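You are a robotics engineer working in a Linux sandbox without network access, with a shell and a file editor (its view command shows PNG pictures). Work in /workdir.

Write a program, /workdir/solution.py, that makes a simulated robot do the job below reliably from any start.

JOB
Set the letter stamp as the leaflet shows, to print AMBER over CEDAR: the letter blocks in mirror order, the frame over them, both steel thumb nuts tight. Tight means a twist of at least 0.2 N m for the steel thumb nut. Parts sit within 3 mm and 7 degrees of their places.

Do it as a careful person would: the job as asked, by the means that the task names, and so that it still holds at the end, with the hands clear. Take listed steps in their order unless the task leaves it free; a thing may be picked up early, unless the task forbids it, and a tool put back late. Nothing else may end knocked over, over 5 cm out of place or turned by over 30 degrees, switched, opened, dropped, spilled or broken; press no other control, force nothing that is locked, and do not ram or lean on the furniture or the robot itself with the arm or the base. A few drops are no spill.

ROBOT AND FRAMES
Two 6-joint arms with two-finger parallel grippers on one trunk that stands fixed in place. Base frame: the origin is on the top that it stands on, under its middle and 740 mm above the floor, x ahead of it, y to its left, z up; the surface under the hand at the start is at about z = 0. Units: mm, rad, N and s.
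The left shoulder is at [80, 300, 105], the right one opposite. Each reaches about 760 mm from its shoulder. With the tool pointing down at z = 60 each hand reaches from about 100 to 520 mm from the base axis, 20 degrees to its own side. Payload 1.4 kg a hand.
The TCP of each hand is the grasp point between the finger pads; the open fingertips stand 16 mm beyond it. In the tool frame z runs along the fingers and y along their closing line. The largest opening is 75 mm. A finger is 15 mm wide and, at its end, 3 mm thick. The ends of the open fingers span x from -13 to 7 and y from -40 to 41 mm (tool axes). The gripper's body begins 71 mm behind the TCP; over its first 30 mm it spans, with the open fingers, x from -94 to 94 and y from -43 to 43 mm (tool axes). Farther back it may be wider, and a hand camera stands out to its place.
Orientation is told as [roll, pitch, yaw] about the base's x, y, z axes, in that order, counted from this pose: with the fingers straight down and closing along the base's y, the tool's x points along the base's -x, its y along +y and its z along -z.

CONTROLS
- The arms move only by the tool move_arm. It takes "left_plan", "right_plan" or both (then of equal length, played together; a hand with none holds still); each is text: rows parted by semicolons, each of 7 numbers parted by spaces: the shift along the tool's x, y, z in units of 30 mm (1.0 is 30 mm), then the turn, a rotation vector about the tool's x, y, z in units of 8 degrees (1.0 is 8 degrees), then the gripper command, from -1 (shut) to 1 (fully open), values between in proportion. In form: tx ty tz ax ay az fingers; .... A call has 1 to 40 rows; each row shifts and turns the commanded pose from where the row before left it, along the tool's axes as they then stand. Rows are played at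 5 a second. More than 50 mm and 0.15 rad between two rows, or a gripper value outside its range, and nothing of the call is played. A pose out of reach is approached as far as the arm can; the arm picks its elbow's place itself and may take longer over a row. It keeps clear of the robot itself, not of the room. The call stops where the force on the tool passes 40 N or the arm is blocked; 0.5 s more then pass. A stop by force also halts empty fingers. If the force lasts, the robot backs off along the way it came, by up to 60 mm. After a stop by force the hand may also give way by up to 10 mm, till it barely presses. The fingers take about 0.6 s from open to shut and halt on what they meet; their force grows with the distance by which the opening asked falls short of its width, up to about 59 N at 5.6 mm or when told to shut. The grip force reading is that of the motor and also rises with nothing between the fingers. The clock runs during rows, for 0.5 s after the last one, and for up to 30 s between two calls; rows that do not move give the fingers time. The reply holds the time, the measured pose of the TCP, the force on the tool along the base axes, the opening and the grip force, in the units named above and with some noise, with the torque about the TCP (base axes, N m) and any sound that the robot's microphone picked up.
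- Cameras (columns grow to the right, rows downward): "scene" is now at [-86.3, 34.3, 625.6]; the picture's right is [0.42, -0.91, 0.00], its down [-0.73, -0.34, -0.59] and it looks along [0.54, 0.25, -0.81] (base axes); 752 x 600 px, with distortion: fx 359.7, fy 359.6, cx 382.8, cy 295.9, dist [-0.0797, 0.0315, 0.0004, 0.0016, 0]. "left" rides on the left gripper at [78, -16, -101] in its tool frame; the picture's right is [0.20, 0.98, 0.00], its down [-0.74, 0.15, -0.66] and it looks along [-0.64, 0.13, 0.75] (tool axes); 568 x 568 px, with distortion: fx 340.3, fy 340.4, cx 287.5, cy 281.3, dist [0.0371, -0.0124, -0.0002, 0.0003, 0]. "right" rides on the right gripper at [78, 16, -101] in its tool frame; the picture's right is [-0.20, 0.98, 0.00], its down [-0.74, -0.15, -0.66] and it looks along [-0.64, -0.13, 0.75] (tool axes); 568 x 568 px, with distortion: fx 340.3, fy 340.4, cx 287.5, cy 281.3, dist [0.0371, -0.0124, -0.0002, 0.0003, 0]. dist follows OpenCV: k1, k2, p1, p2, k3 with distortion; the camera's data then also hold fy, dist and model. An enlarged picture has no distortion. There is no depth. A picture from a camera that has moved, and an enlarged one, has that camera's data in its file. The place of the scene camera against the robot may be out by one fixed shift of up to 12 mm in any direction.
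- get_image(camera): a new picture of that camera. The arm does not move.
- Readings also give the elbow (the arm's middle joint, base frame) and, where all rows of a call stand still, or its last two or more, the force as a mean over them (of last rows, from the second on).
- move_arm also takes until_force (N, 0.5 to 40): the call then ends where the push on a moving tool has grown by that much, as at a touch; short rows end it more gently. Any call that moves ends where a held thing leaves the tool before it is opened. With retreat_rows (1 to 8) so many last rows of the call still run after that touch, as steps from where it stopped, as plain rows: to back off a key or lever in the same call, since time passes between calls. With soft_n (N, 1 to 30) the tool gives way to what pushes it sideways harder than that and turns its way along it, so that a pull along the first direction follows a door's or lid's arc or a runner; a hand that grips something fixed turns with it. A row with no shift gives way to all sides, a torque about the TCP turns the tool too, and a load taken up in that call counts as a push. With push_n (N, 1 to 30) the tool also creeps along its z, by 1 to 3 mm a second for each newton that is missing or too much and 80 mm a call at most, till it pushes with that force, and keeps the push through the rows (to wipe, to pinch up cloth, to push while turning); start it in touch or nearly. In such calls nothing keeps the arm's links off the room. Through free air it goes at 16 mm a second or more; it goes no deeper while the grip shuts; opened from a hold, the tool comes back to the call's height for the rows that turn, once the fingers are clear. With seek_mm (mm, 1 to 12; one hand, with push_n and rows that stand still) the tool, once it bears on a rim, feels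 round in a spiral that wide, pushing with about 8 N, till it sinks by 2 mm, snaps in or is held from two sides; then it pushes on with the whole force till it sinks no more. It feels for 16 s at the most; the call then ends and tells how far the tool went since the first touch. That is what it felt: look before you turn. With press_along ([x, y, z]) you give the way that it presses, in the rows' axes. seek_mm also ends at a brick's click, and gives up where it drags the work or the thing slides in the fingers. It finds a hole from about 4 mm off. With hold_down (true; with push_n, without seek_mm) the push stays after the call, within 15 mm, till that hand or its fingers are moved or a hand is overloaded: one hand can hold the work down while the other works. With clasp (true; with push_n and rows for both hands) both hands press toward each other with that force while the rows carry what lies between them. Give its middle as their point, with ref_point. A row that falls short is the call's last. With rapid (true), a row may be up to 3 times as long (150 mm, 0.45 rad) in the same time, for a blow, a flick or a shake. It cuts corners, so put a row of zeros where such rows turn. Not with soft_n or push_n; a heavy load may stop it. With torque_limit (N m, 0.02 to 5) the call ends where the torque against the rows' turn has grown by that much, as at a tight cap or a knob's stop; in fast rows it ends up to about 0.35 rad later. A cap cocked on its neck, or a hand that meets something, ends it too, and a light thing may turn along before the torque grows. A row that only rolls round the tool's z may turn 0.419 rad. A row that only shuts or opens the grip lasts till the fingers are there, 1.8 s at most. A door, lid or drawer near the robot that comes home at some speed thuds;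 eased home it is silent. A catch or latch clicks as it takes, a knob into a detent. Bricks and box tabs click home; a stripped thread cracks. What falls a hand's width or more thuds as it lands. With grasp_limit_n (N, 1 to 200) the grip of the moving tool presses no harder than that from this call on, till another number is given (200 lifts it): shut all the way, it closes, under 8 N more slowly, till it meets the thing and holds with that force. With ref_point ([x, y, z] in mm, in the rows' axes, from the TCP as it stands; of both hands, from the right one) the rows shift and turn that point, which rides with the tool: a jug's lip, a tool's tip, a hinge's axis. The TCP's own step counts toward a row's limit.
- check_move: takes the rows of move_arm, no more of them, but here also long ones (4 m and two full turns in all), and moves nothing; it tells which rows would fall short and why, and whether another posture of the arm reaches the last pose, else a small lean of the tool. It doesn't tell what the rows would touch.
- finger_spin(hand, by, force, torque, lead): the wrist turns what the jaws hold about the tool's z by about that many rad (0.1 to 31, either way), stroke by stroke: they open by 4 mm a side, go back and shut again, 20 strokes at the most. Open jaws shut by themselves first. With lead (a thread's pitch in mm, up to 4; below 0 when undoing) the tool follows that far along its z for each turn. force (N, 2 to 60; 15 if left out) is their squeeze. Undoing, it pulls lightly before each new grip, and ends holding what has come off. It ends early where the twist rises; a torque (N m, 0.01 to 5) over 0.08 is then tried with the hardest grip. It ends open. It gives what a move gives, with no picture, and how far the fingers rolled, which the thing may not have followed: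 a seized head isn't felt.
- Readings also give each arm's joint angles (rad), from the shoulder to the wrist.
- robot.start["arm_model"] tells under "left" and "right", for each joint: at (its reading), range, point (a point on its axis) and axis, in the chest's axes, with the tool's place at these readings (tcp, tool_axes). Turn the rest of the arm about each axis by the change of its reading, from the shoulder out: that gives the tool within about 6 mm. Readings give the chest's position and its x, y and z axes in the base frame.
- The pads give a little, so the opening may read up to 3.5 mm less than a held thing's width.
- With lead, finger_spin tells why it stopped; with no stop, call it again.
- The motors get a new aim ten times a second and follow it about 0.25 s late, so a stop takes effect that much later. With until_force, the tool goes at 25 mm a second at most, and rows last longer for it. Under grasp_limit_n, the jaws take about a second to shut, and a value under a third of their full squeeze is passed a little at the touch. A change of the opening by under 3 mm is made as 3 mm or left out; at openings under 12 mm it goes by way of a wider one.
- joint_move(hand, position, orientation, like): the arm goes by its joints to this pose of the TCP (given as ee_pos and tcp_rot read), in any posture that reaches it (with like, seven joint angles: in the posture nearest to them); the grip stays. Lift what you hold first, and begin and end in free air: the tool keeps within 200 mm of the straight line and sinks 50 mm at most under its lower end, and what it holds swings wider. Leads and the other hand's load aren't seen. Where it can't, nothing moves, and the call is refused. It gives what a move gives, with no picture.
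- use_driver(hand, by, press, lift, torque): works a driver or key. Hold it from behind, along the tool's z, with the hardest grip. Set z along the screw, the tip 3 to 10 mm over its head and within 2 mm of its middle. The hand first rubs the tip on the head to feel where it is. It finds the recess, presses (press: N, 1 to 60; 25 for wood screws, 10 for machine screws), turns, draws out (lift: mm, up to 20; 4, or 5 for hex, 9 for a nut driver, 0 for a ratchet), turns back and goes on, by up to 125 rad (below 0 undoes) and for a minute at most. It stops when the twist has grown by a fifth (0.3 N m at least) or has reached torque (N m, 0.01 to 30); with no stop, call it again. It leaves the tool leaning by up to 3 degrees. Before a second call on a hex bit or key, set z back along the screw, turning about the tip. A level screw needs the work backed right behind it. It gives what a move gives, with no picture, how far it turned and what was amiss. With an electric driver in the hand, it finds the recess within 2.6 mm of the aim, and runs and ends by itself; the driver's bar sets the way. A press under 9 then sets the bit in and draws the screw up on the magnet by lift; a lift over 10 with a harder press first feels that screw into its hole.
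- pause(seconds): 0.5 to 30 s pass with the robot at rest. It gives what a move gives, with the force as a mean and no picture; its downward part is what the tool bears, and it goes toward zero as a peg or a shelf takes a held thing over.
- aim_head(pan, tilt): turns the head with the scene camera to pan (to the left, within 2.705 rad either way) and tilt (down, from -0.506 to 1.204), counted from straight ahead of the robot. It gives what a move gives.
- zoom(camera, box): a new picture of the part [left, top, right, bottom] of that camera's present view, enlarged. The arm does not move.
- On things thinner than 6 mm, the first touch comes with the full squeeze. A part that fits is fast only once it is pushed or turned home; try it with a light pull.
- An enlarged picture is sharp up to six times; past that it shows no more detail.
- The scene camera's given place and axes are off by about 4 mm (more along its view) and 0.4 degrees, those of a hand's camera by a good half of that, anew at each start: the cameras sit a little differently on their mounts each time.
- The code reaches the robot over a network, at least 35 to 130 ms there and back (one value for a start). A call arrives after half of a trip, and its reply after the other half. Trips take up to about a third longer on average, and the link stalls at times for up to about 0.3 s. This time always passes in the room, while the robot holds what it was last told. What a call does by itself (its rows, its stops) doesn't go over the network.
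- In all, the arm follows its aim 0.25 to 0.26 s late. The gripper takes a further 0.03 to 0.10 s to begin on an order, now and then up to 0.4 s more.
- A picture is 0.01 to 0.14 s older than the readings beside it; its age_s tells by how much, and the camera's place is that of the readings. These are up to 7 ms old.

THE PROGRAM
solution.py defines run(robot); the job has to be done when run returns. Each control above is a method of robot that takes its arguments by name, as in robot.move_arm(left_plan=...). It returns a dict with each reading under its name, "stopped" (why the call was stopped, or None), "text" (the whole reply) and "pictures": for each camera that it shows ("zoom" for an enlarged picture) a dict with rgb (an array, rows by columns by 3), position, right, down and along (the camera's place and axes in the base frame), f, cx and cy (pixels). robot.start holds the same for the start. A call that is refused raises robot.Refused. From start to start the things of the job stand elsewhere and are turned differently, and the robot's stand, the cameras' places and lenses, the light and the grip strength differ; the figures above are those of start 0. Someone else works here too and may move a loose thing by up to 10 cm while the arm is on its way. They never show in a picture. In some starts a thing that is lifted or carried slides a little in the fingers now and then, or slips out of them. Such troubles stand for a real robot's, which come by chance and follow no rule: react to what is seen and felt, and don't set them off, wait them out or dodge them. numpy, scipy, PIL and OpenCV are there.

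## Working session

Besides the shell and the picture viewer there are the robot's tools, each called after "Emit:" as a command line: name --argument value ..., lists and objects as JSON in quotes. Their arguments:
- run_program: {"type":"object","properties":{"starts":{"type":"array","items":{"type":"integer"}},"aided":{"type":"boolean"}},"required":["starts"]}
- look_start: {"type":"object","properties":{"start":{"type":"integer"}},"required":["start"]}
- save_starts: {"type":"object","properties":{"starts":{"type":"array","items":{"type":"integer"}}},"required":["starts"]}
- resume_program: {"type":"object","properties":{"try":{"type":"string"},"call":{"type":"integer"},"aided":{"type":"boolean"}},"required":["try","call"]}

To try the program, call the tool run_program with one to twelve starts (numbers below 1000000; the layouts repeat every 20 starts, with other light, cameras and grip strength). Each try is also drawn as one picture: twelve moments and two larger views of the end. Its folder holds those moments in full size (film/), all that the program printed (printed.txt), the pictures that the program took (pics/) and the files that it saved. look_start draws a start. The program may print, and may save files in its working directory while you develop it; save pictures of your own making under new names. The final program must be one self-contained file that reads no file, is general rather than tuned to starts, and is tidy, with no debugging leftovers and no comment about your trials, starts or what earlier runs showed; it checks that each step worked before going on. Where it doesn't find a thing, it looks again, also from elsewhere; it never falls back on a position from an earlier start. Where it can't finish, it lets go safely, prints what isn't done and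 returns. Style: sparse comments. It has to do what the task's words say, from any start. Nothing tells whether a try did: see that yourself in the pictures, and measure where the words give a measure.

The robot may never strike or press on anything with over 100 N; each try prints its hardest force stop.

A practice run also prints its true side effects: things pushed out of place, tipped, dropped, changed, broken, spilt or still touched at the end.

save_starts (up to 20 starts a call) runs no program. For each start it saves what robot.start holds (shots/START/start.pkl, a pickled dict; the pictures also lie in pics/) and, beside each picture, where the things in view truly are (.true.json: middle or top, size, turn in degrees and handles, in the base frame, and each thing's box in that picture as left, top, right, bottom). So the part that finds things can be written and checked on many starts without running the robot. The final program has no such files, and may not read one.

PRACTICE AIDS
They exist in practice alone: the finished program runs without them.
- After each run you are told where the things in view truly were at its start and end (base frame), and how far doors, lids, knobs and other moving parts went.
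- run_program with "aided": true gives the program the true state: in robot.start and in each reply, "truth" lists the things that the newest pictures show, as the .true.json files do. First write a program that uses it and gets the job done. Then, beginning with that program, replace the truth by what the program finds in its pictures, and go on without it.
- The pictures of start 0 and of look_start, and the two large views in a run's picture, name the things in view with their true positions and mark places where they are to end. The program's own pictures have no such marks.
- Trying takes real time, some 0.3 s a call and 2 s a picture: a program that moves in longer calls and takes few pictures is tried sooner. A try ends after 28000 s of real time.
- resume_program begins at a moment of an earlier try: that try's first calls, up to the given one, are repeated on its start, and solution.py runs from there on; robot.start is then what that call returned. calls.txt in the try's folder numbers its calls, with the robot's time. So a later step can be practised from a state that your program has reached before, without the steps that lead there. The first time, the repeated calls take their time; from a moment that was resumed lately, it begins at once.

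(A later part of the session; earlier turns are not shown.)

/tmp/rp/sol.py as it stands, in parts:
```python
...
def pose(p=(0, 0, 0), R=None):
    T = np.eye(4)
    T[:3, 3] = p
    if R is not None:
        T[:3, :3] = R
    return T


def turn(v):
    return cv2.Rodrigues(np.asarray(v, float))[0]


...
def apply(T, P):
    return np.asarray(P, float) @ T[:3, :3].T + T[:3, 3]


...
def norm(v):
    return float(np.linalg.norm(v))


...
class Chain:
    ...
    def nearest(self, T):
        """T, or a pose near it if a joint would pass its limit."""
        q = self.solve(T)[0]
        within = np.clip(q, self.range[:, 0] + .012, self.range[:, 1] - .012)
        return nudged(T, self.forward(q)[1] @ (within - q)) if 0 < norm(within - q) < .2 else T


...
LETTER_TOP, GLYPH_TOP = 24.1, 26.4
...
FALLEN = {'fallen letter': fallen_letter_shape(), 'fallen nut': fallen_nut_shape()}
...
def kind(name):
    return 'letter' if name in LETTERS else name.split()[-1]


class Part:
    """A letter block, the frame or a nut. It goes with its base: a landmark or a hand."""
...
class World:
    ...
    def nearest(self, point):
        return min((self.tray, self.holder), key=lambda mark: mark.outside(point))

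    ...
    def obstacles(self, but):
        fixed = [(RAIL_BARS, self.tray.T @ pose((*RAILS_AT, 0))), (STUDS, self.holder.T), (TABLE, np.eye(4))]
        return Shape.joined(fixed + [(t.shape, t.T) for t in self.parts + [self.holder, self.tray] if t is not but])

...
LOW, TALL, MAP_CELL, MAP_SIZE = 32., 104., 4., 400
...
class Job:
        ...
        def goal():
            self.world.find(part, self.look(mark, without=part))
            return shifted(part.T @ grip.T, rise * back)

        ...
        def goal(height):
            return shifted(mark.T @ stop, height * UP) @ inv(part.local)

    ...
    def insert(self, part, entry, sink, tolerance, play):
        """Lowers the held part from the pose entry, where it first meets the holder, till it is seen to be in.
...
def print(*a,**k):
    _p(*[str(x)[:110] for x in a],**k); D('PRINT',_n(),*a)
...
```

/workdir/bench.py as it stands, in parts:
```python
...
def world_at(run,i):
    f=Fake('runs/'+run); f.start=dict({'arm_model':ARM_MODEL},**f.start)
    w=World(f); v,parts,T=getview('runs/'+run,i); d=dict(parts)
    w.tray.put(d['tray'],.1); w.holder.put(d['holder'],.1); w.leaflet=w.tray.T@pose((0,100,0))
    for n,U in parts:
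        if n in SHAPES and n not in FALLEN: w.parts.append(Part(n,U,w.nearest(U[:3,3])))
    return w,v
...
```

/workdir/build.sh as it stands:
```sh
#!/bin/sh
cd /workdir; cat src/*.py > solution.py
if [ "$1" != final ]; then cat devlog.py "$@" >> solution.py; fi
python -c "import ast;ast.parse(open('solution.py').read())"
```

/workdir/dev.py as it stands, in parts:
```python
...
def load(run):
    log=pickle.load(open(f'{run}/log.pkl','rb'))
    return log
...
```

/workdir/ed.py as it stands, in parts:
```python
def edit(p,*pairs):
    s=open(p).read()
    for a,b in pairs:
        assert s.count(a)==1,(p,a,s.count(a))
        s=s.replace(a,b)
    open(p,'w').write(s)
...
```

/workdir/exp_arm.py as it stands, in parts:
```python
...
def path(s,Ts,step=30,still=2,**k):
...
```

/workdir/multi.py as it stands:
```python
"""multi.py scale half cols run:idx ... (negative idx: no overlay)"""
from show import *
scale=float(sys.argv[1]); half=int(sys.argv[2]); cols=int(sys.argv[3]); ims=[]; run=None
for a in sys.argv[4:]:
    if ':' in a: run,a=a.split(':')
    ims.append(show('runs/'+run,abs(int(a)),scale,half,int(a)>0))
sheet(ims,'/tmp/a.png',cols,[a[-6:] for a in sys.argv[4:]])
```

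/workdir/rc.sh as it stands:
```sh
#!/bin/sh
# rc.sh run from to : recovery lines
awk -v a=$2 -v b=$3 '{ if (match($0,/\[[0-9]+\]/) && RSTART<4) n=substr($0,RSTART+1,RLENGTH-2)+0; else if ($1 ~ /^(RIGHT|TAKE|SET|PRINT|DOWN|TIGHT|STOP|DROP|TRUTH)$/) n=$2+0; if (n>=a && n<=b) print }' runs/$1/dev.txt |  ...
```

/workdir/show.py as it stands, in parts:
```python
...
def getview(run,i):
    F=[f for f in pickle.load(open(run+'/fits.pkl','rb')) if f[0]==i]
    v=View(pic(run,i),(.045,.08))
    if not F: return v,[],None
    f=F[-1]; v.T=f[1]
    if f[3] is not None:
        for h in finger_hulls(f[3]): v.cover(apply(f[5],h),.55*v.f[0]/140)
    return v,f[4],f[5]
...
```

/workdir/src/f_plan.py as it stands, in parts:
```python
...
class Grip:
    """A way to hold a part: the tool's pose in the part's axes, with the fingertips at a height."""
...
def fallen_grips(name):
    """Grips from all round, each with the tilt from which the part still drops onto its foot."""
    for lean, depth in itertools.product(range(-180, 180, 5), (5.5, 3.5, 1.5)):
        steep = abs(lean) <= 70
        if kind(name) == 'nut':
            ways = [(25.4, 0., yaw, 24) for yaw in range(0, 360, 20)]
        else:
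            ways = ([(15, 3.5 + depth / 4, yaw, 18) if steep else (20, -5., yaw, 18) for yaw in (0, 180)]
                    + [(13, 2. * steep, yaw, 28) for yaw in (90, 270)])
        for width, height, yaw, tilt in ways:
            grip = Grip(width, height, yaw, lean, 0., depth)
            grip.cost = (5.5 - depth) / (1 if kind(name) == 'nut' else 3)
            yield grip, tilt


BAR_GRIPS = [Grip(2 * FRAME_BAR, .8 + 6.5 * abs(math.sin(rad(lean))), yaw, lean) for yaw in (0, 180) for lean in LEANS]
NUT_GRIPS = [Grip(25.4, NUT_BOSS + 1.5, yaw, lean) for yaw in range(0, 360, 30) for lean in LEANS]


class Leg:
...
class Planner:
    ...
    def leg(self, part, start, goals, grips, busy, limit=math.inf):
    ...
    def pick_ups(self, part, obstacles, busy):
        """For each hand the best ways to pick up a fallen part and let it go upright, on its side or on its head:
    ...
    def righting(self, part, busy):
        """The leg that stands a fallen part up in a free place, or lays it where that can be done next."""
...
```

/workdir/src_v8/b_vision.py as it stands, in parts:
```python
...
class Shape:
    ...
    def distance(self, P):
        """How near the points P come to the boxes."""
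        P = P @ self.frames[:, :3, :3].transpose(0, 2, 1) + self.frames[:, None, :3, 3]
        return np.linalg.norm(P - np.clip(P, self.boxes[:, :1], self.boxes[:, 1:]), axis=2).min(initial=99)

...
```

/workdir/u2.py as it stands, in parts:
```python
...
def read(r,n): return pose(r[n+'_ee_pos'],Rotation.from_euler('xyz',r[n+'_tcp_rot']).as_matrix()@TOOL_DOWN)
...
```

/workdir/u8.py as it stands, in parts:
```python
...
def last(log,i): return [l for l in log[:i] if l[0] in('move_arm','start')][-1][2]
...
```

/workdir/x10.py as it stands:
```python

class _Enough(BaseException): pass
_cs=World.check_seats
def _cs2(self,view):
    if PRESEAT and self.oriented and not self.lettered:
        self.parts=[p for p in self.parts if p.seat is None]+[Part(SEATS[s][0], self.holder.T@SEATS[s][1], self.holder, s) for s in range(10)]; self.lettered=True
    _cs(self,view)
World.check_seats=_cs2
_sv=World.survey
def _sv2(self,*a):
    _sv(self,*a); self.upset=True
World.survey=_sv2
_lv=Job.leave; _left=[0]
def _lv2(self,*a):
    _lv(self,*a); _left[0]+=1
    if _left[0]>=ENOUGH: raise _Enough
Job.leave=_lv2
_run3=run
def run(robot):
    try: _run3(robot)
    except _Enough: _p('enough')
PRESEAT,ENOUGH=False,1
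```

```bash
cd /workdir && ./rc.sh 045_start20 0 660 "grip\|settled" | grep -v touch | sed 's/ put.*//' | cut -c1-100 | head -90; ./py - <<'EOF'
import pickle
log=pickle.load(open('/workdir/runs/045_start20/log.pkl','rb')); last=None
for i,(n,k,r) in enumerate(log):
    for t in r.get('truth',[]):
        if t['name']=='letter b':
            c=(t['centre'],t['yaw'],t['tilt'])
            if last is None or abs(sum(c[0])-sum(last[0]))>3 or abs(c[2]-last[2])>5: print(i,c,end='; '); last=c
EOF
```

```text
 [12] tumbled FL 1.08 (([308, 110, 9]), 99)
 [12] tumbled FL 1.06 (([309, 110, 8]), 99)
RIGHT 12 FL right cost 48.8 w 13 phi 90 pick [-0.16 -0. -0]
 [17] tumbled FL 1.04 (([306, 109, 11]), 123)
RIGHT 17 FL right cost 52.8 w 13 phi 105 pick [-0.33 0.35 -0]
TAKE 17 FL right lean 105
 [24] settled [ 0.25 -0.25 -0.14 0.06 -0.22 -1]
PRINT 25 something is in the way to the FL
 [38] tumbled FL 1.12 (([307, 108, 9]), 99)
 [38] tumbled FL 1.1 (([308, 109, 8 ]), 99)
RIGHT 38 FL right cost 49.0 w 13 phi 90 pick [-0.16 -0. -0]
 [42] tumbled FL 1.09 (([307, 109, 9]), 99)
RIGHT 42 FL left cost 48.6 w 13 phi 100 pick [ 0.02 0. -1 ]
TAKE 42 FL left lean 100
 [49] settled [ 0.54 -0.89 -0.26 -0.37 -0.02 1]
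PRINT 50 something is in the way to the FL
 [62] tumbled FL 1.14 (([307, 109, 9]), 99)
 [62] tumbled FL 1.07 (([308. , 109, 8]), 99)
RIGHT 62 FL right cost 50.2 w 13 phi 90 pick [-0.16 -0. -0]
 [66] tumbled FL 1.09 (([307, 109, 9]), 99)
RIGHT 66 FL right cost 50.2 w 13 phi 90 pick [-0.15 0. -0]
TAKE 66 FL right lean 90
 [73] settled [-0.7 -1.14 -0.35 -0.18 0. 0 ]
PRINT 74 something is in the way to the FL
 [87] tumbled FL 1.22 (([310, 109, 9]), 99)
 [87] tumbled FL 1.21 (([310.9 , 109.4 , 8]), 99)
RIGHT 87 FL right cost 53.0 w 13 phi 80 pick [-0.33 -0. -0]
 [91] tumbled FL 1.1 (([309, 109.8 , 9]), 99)
RIGHT 91 FL right cost 52.9 w 13 phi 80 pick [-0.32 0. -0]
TAKE 91 FL right lean 80
 [98] settled [ 0.21 -0.68 -1.17 -0.1 0.03 0]
PRINT 99 something is in the way to the FL
 [112] tumbled FL 1.06 (([308.7 , 110, 9]), 99)
 [112] tumbled FL 1.09 (([308, 110, 8]), 99)
 [115] tumbled FL 1.14 (([309, 110, 8]), 99)
 [128] tumbled FL 1.01 (([241, 478, 8]), 99)
 [138] tumbled FL 1.16 (([309, 109, 12]), 110)
RIGHT 138 FL left cost 50.1 w 13 phi 110 pick [-0.01 -0.3 -0]
 [140] tumbled FL 1.12 (([308, 109, 9]), 99)
RIGHT 140 FL left cost 53.4 w 13 phi 100 pick [ 0.02 0. -1 ]
TAKE 140 FL left lean 100
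 [145] settled [-0.6 0.83 -0.32 0.07 -0.07 0]
 STOP 146 stopped in row 5 (left hand): the force on the tool passed its limit at 43 N 
PRINT 146 the left hand stopped: stopped in row 5 (left hand): the force on the tool passed its limi
 [158] tumbled FL 1.11 (([303, 109, 16]), 101)
 [158] tumbled FL 1.09 (([308, 109, 8]), 99)
 [159] tumbled FL 1.14 (([307, 109, 9]), 99)
 [161] tumbled FL 1.15 (([307, 109, 9]), 99)
 [184] tumbled FL 1.07 (([310, 109, 11]), 103)
 [190] tumbled FL 1.16 (([309, 109, 11]), 94)
 [193] tumbled FL 1.14 (([309, 111, 12]), 111)
 [196] tumbled FL 1.03 (([284, 110, 33]), 69)
RIGHT 196 FL right cost 26.0 w 15 phi -40 pick [ 0.43 -0.33 -0]
 [198] tumbled FL 1.01 (([307, 110, 9]), 99)
RIGHT 198 FL left cost 53.1 w 13 phi 110 pick [ 0.19 0. -0]
TAKE 198 FL left lean 110
 [203] settled [ 0.41 -0.76 0.55 -0.17 0.13 0]
PRINT 204 something is in the way to the FL
 [216] tumbled FL 1.24 (([309, 109, 9]), 99)
 [216] tumbled FL 1.22 (([310, 109, 8]), 99)
 [219] tumbled FL 1.23 (([310, 109, 8]), 99)
 [220] tumbled FL 1.04 (([458, 127, 20]), 126)
RIGHT 220 FL
 [224] tumbled FL 0.98 (([441.3 , 123, 38]), 32)
RIGHT 224 FL left cost 5.1 w 13 phi 35 pick [ 0.08 0.17 -0]
TAKE 224 FL left lean 35
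 [232] settled [ 0.28 0.17 -0.38 0.1 -0.01 0]
 [234] grip 0.0 False
PRINT 234 the FL was not gripped
 [246] tumbled FL 1.12 (([308, 110, 9]), 99)
 [246] tumbled FL 1.13 (([308, 110, 8 ]), 99)
 [249] tumbled FL 1.14 (([308, 110.6 , 9]), 99)
 [262] tumbled FL 1.05 (([239.2 , 476, 8 ]), 99)
 [272] tumbled FL 1.13 (([309, 110, 12]), 113)
 [275] tumbled FL 1.11 (([343.3 , 5, 19]), 0)
 [278] tumbled FL 1.21 (([309, 109, 11]), 99)
 [281] tumbled FL 1.02 (([310, 109, 11]), 102)
 [286] tumbled FL 1.06 (([286, 109.9 , 33]), 69)
RIGHT 286 FL left cost 26.2 w 15 phi -60 pick [ 0.14 0.19 -0]
 [288] tumbled FL 1.05 (([307, 110, 9]), 99)
RIGHT 288 FL right cost 55.8 w 13 phi 85 pick [-0.24 0. -0]
TAKE 288 FL right lean 85
 [295] settled [ 0.9 -0.75 -0.36 0.14 0.07 0 ]
PRINT 296 something is in the way to the FL
 [309] tumbled FL 1.1 (([306, 110, 9]), 99)
 [309] tumbled FL 1.11 (([307.4 , 110, 8]), 99)
 [310] tumbled FL 1.13 (([306, 110.4 , 9]), 99)
 [312] tumbled FL 1.11 (([306, 110, 8]), 99)
 [335] tumbled FL 1.11 (([309, 110, 12]), 113)
 [338] tumbled FL 1.1 (([342, 5, 19]), 0)
0 ([308.0, 111.0, 9.0], -6.0, 100); 639 ([307.0, 101.0, 9.0], -11.0, 100); 640 ([308.0, 95.0, 12.0], -17.0, 117); 644 ([217.0, -1.0, 18.0], -2.0, 150); 649 ([206.0, -5.0, 9.0], -22.0, 100); 
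```

```bash
cd /workdir && ./py multi.py 1.2 0 3 045_start20:11 24 49 145; ./py - <<'EOF'
import pickle,numpy as np
log=pickle.load(open('/workdir/runs/045_start20/log.pkl','rb'))
for i in (23,25,48,50,72,74,97,99,144,146):
    n,k,r=log[i]; s='left' if 'left_plan' in k else 'right'; print(i,n,r.get(s+'_ee_pos'),r.get(s+'_wrist_force'),r.get(s+'_width'))
EOF
grep -n "B \|TAKE" runs/041_start20/dev.txt | sed -n 1,30p | grep TAKE | head -12; ./rc.sh 041_start20 166 260 "grip\|settled" | grep -v touch | cut -c1-120 | head -20
```

```text
23 move_arm [315.5, 109.6, 41.2] [3.5, 3.4, 0.1] 25.3
25 move_arm [311.9, 109.9, 34.0] [4.3, 0.0, 13.1] 25.1
48 move_arm [308.8, 111.9, 36.6] [-0.3, -0.2, 0.4] 25.1
50 move_arm [305.5, 112.5, 28.5] [2.0, 7.5, 36.3] 25.1
72 move_arm [308.6, 111.4, 40.5] [1.1, 3.0, 2.2] 25.2
74 move_arm [307.8, 110.6, 36.3] [-1.2, -1.6, 24.1] 25.1
97 move_arm [307.3, 109.5, 40.5] [1.6, 2.8, 5.7] 25.1
99 move_arm [304.5, 108.4, 34.3] [-2.2, -5.2, 27.7] 25.2
144 move_arm [309.8, 109.9, 36.5] [-0.5, 0.2, 1.1] 25.1
146 move_arm [308.4, 109.9, 34.8] [-0.1, 2.2, 5.4] 24.9
10:TAKE 13 A left lean 0
29:TAKE 30 M left lean 0
51:TAKE 58 M left lean 21
64:TAKE 75 M left lean 21
81:TAKE 95 fallen letter left lean 15
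110:TAKE 133 M left lean 7
131:TAKE 152 B left lean 7
160:TAKE 184 fallen letter left lean 100
197:TAKE 224 fallen letter right lean 90
250:TAKE 279 fallen letter right lean 90
305:TAKE 336 fallen letter left lean 60
392:TAKE 422 fallen letter right lean 95
DROP 166 B [276.28 109.85 51 ]
PRINT 166 the left hand stopped: forced drop
 [178] tumbled FL 1.12 (([308, 109, 9]), 99)
 [178] tumbled FL 1.13 (([309, 109, 8]), 99)
TRUTH 179 [('ter b', [308, 111, 9], -6, 100)]
RIGHT 179 FL right cost 49.2 w 13 phi 90 pick [-0.16 -0. -0] put [ 0. 0. -1] at [280. -30. 9] tilt 90
 [184] tumbled FL 1.07 (([308, 110, 11]), 98)
RIGHT 184 FL left cost 46.8 w 13 phi -100 pick [-0.02 -0.28 -0] put [-0.24 0. -0] at [280. -30. 10] tilt 86
TAKE 184 FL left lean 100
 [190] settled [-0.92 0.31 -1.33 -0.25 -0.3 1 ]
 [192] grip 12.8 True
PRINT 194 the FL is not seen in the hand
TRUTH 205 [('ter b', [258, 348, 145], 105, 92)]
 [221] tumbled FL 1.26 (([304, 108, 11]), 96)
RIGHT 221 FL right cost 49.6 w 13 phi 90 pick [-0.11 -0.25 -0] put [ 0. 0. -1] at [190. 90. 9] tilt 90
 [224] tumbled FL 1.06 (([303, 109, 9]), 99)
RIGHT 224 FL right cost 48.9 w 13 phi 90 pick [-0.16 0. -0] put [ 0. 0. -1] at [190. 90. 9] tilt 90
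TAKE 224 FL right lean 90
 [229] settled [ 0.54 0.65 -0.17 0.65 -0.15 -0]
PRINT 230 something is in the way to the FL
```

View /tmp/a.png

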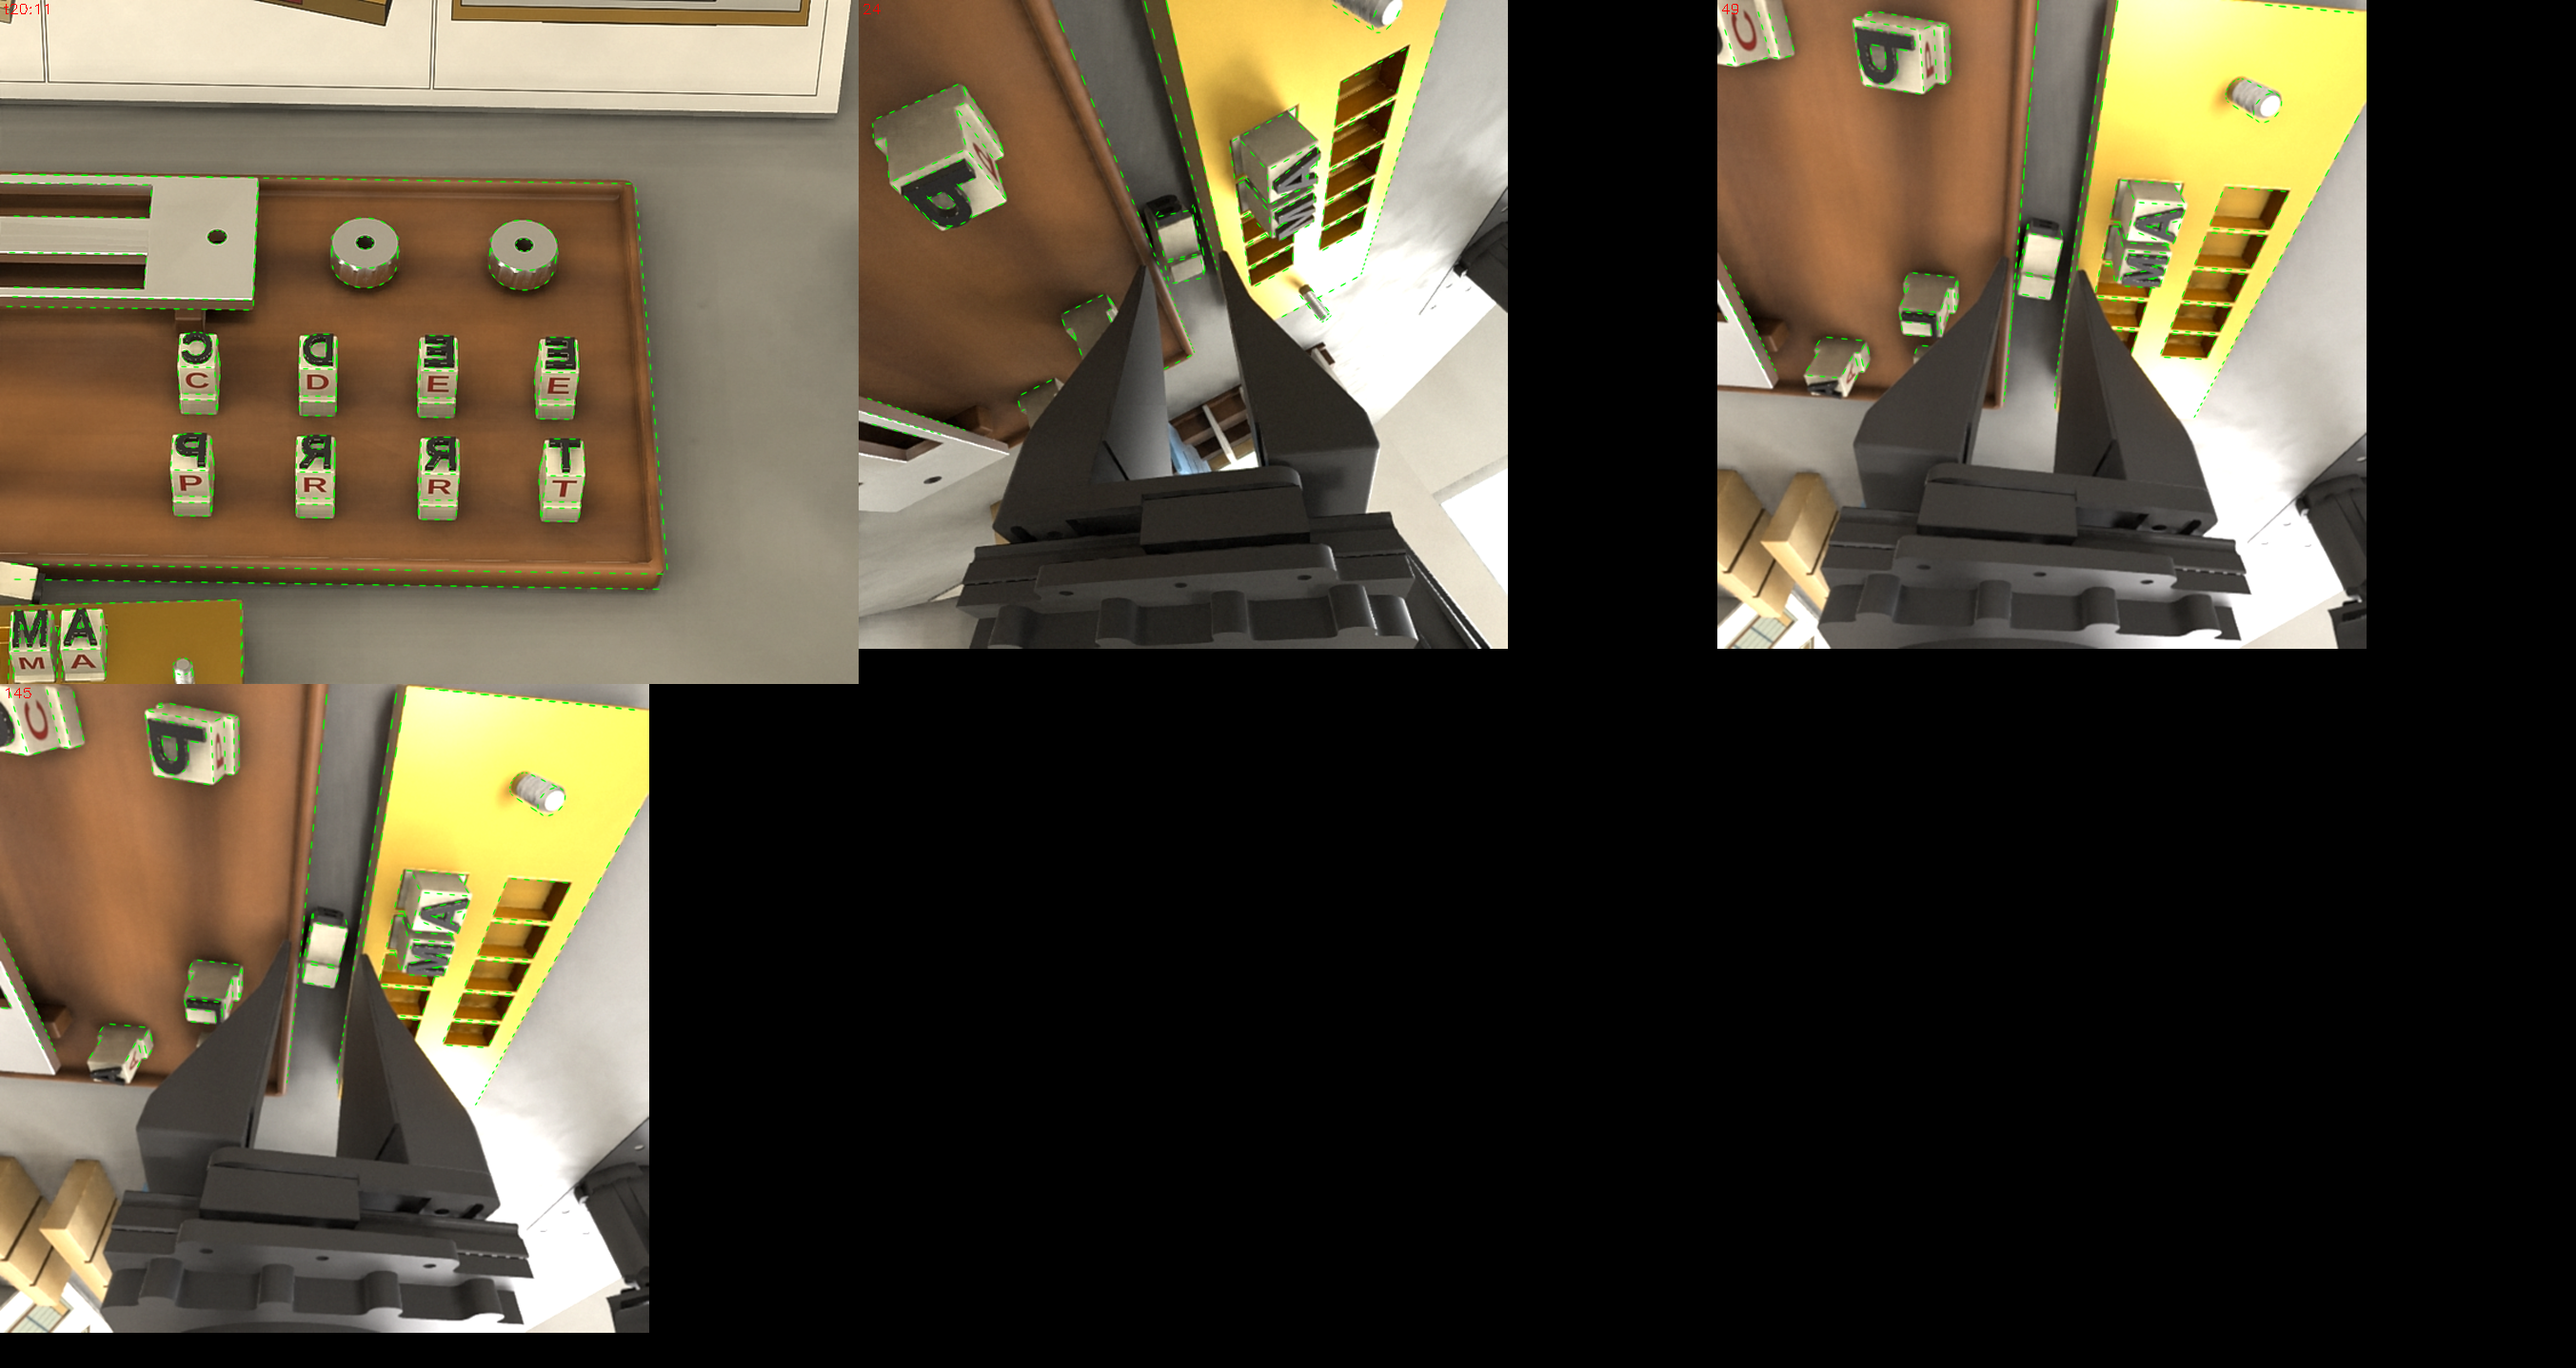

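```bash
cd /workdir && grep -n "def distance" -A8 src/b_vision.py; grep -n "\.distance(" src/*.py | cut -c1-150
```

```text
164:    def distance(self, P):
165-        """How near the points P come to the boxes."""
166-        P = P @ self.frames[:, :3, :3].transpose(0, 2, 1) + self.frames[:, None, :3, 3]
167-        return np.linalg.norm(P - np.clip(P, self.boxes[:, :1], self.boxes[:, 1:]), axis=2).min(initial=99)
168-
169-    def outline(self, eye):
170-        edges = [self.edges]
171-        for x, y, r, z0, z1 in self.posts:
172-            toward = math.atan2(eye[1] - y, eye[0] - x)
src/e_world.py:345:        if kind(name) == 'nut' and STUDS.distance(apply(inv(self.holder.T), T[None, :3, 3]) * (1, 1, 0)) < 6:
src/e_world.py:381:            return self.holder.outside(T[:3, 3]) < 0 or props.distance(P[P[:, 2] > self.ground(T[:3, 3]) + 4.5]) < 4
src/e_world.py:572:        room = min(P[:, 2].min() - 48 if obstacles is None else 4 * obstacles.distance(P) - 32,
src/f_plan.py:86:        return 3 * max(0., 2.5 - others.distance(apply(T, P))) ** 2
src/f_plan.py:119:            if (p[2] < RIM and obstacles.distance(ring) > 3 and world.before_leaflet(p) > 50
```

```bash
cd /workdir && cat > /tmp/e4.py <<'EOF'
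import sys; sys.path.insert(0,'/workdir')
from ed import *
edit('src/b_vision.py',
('''"""How near the points P come to the boxes."""''','''"""How near the points P come to the boxes; below 0 they are in them."""'''),
("""        return np.linalg.norm(P - np.clip(P, self.boxes[:, :1], self.boxes[:, 1:]), axis=2).min(initial=99)
""","""        beyond = np.maximum(self.boxes[:, :1] - P, P - self.boxes[:, 1:])
        return (np.linalg.norm(np.maximum(beyond, 0), axis=2) + np.minimum(beyond.max(2), 0)).min(initial=99)
"""))
edit('src/f_plan.py',
("""        return 3 * max(0., 2.5 - others.distance(apply(T, P))) ** 2
""","""        short = max(0., 2.5 - others.distance(apply(T, P)))
        return short * min(3 * short, 8.)
"""),
("""            grip.cost = (5.5 - depth) / (1 if kind(name) == 'nut' else 3)
            yield grip, tilt
""","""            grip.cost = (5.5 - depth) / (1 if kind(name) == 'nut' else 3)
            yield grip, tilt
        for end in (-1, 1) if kind(name) == 'letter' and lean % 15 == 0 else ():
            # Held by its ends, a letter can only be laid on its side.
            grip = Grip(GLYPH_TOP, 0, 0, lean, 0., depth)
            grip.T, grip.lean, grip.cost = pose(R=turn((end * math.pi / 2, 0, 0))) @ grip.T, 90, 3 - depth / 3
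            yield grip, 1
"""))
EOF
./py /tmp/e4.py; ./build.sh x10.py; cat > /tmp/q8.py <<'EOF'
import sys; sys.path.insert(0,'/workdir')
exec(open('bench.py').read())
run,idx=sys.argv[1],int(sys.argv[2])
w,v=world_at(run,idx); w.clutter={z:np.full((MAP_SIZE,MAP_SIZE),200.) for z in (LOW,TALL)}
for n,U in getview('runs/'+run,idx)[1]:
    if n in FALLEN: part=Part(n,U,w.nearest(U[:3,3])); w.parts.append(part); print(n,U[:3,3])
pl=Planner(w); ob=w.obstacles(part); t=time.time()
print([(round(c,1),h.side,g.width,g.lean,l,left) for c,h,g,l,left in pl.pick_ups(part,ob,None)][:10]); leg=pl.righting(part,None); print(leg.cost,leg.grip.width,leg.goal.round(1),time.time()-t)
EOF
./py /tmp/q8.py 045_start20 42
```

```text
fallen letter [307.33 109.42   9.69]
[(np.float64(32.4), 'left', 26.4, 90, 0, 1), (np.float64(32.4), 'right', 26.4, 90, 0, 1), (np.float64(34.6), 'left', 26.4, 90, -14, 1), (np.float64(34.6), 'left', 26.4, 90, 14, 1), (np.float64(34.6), 'right', 26.4, 90, -14, 1), (np.float64(34.6), 'right', 26.4, 90, 14, 1), (np.float64(78.9), 'left', 13, -120, -28, -1)]
33.80443421190056 26.4 [[  1.   0.   0. 190.]
 [  0.   0.  -1. 120.]
 [  0.   1.   0.  10.]
 [  0.   0.   0.   1.]] 1.0552637577056885
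```

Emit:
resume_program --try "041_start20" --call 170 --aided true

```text
start 20: the program ran to its end; ended at 1017 s after 203 calls; force stops 0; side effects: none; picture: runs/046_start20/film.png
truly, at the start (base frame, mm): brass letter holder middle [258.0, 111.0, 21.0], turned -88.0 degrees; letter a middle [396.0, 174.0, 19.0], turned -91.0 degrees; letter a middle [395.0, 132.0, 19.0], turned -91.0 degrees; letter b middle [395.0, 90.0, 19.0], turned -91.0 degrees; letter c middle [394.0, 48.0, 19.0], turned -91.0 degrees; letter d middle [393.0, 6.0, 19.0], turned -91.0 degrees; letter e middle [392.0, -36.0, 19.0], turned -91.0 degrees; letter e middle [391.0, -78.0, 19.0], turned -91.0 degrees; letter m middle [351.0, 91.0, 19.0], turned -91.0 degrees; letter r middle [349.0, 7.0, 19.0], turned -91.0 degrees; letter r middle [348.0, -35.0, 19.0], turned -91.0 degrees; locking frame middle [453.0, 107.0, 21.0], turned -91.0 degrees; steel thumb nut middle [451.0, -11.0, 14.0], turned 89.0 degrees; steel thumb nut middle [450.0, -69.0, 14.0], turned 89.0 degrees; mould pipe middle [433.0, -225.0, 50.0], turned -90.0 degrees; mould pipe middle [343.0, -225.0, 50.0], turned -90.0 degrees
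truly, at the end (base frame, mm): brass letter holder middle [258.0, 111.0, 21.0], turned -88.0 degrees; letter a middle [396.0, 174.0, 19.0], turned -91.0 degrees; letter a middle [276.0, 80.0, 25.0], turned -88.0 degrees; letter b middle [276.0, 112.0, 25.0], turned -88.0 degrees; letter c middle [394.0, 48.0, 19.0], turned -91.0 degrees; letter d middle [393.0, 6.0, 19.0], turned -91.0 degrees; letter e middle [392.0, -36.0, 19.0], turned -91.0 degrees; letter e middle [391.0, -78.0, 19.0], turned -91.0 degrees; letter m middle [276.0, 96.0, 25.0], turned -88.0 degrees; letter r middle [349.0, 7.0, 19.0], turned -91.0 degrees; letter r middle [348.0, -35.0, 19.0], turned -91.0 degrees; locking frame middle [453.0, 107.0, 21.0], turned -91.0 degrees; steel thumb nut middle [451.0, -11.0, 14.0], turned 89.0 degrees; steel thumb nut middle [450.0, -69.0, 14.0], turned 89.0 degrees; letter l middle [351.0, 133.0, 19.0], turned -91.0 degrees; letter k middle [352.0, 175.0, 19.0], turned -91.0 degrees
Looking again: the fallen letter is not where it was
calls 204 pics 89
enough
```

```bash
cd /workdir && ./rc.sh 046_start20 0 210 "\] grip" | grep -v touch | sed 's/ put.*//' | cut -c1-100 | head -40; cp -r src src_v9; ./build.sh
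```

```text
 [12] tumbled FL 1.07 (([308, 110, 9]), 99)
 [12] tumbled FL 1.06 (([309, 110, 8]), 99)
RIGHT 12 FL left cost 36.4 w 26.4 phi 90 pick [-0. 0.16 -0]
 [17] tumbled FL 1.14 (([307, 109, 11]), 121)
RIGHT 17 FL left cost 72.1 w 13 phi -125 pick [-0.04 -0.29 -0]
TAKE 17 FL left lean 125
 [23] grip 12.0 True
 [53] tumbled FL 1.62 (([275, -36, 9]), 99)
RIGHT 53 FL left cost 29.0 w 13 phi -90 pick [ 0.16 0. -0]
 [58] tumbled FL 0 None
PRINT 58 the FL is not where it was
 [71] tumbled FL 1.08 (([342, 3, 18 ]), 0)
 [73] tumbled FL 1.57 (([218, -19, 9]), 99)
RIGHT 73 FL left cost 29.3 w 13 phi -90 pick [ 0.16 0. -0]
 [77] tumbled FL 1.46 (([218, -17, 9]), 99)
RIGHT 77 FL right cost 26.5 w 13 phi 95 pick [-0.07 0. -1 ]
TAKE 77 FL right lean 95
 [83] grip 12.2 True
 [116] tumbled FL 1.57 (([281, -31.1 , 9]), 99)
RIGHT 116 FL left cost 11.6 w 13 phi -70 pick [ 0.49 0. -0]
 [120] tumbled FL 1.46 (([281.4 , -30, 9]), 99)
RIGHT 120 FL left cost 11.6 w 13 phi -70 pick [ 0.49 -0. -0]
TAKE 120 FL left lean 70
 [130] grip 12.2 True
 [171] grip 12.0 True
 [187] grip 13.9 True
SET 203 B
```

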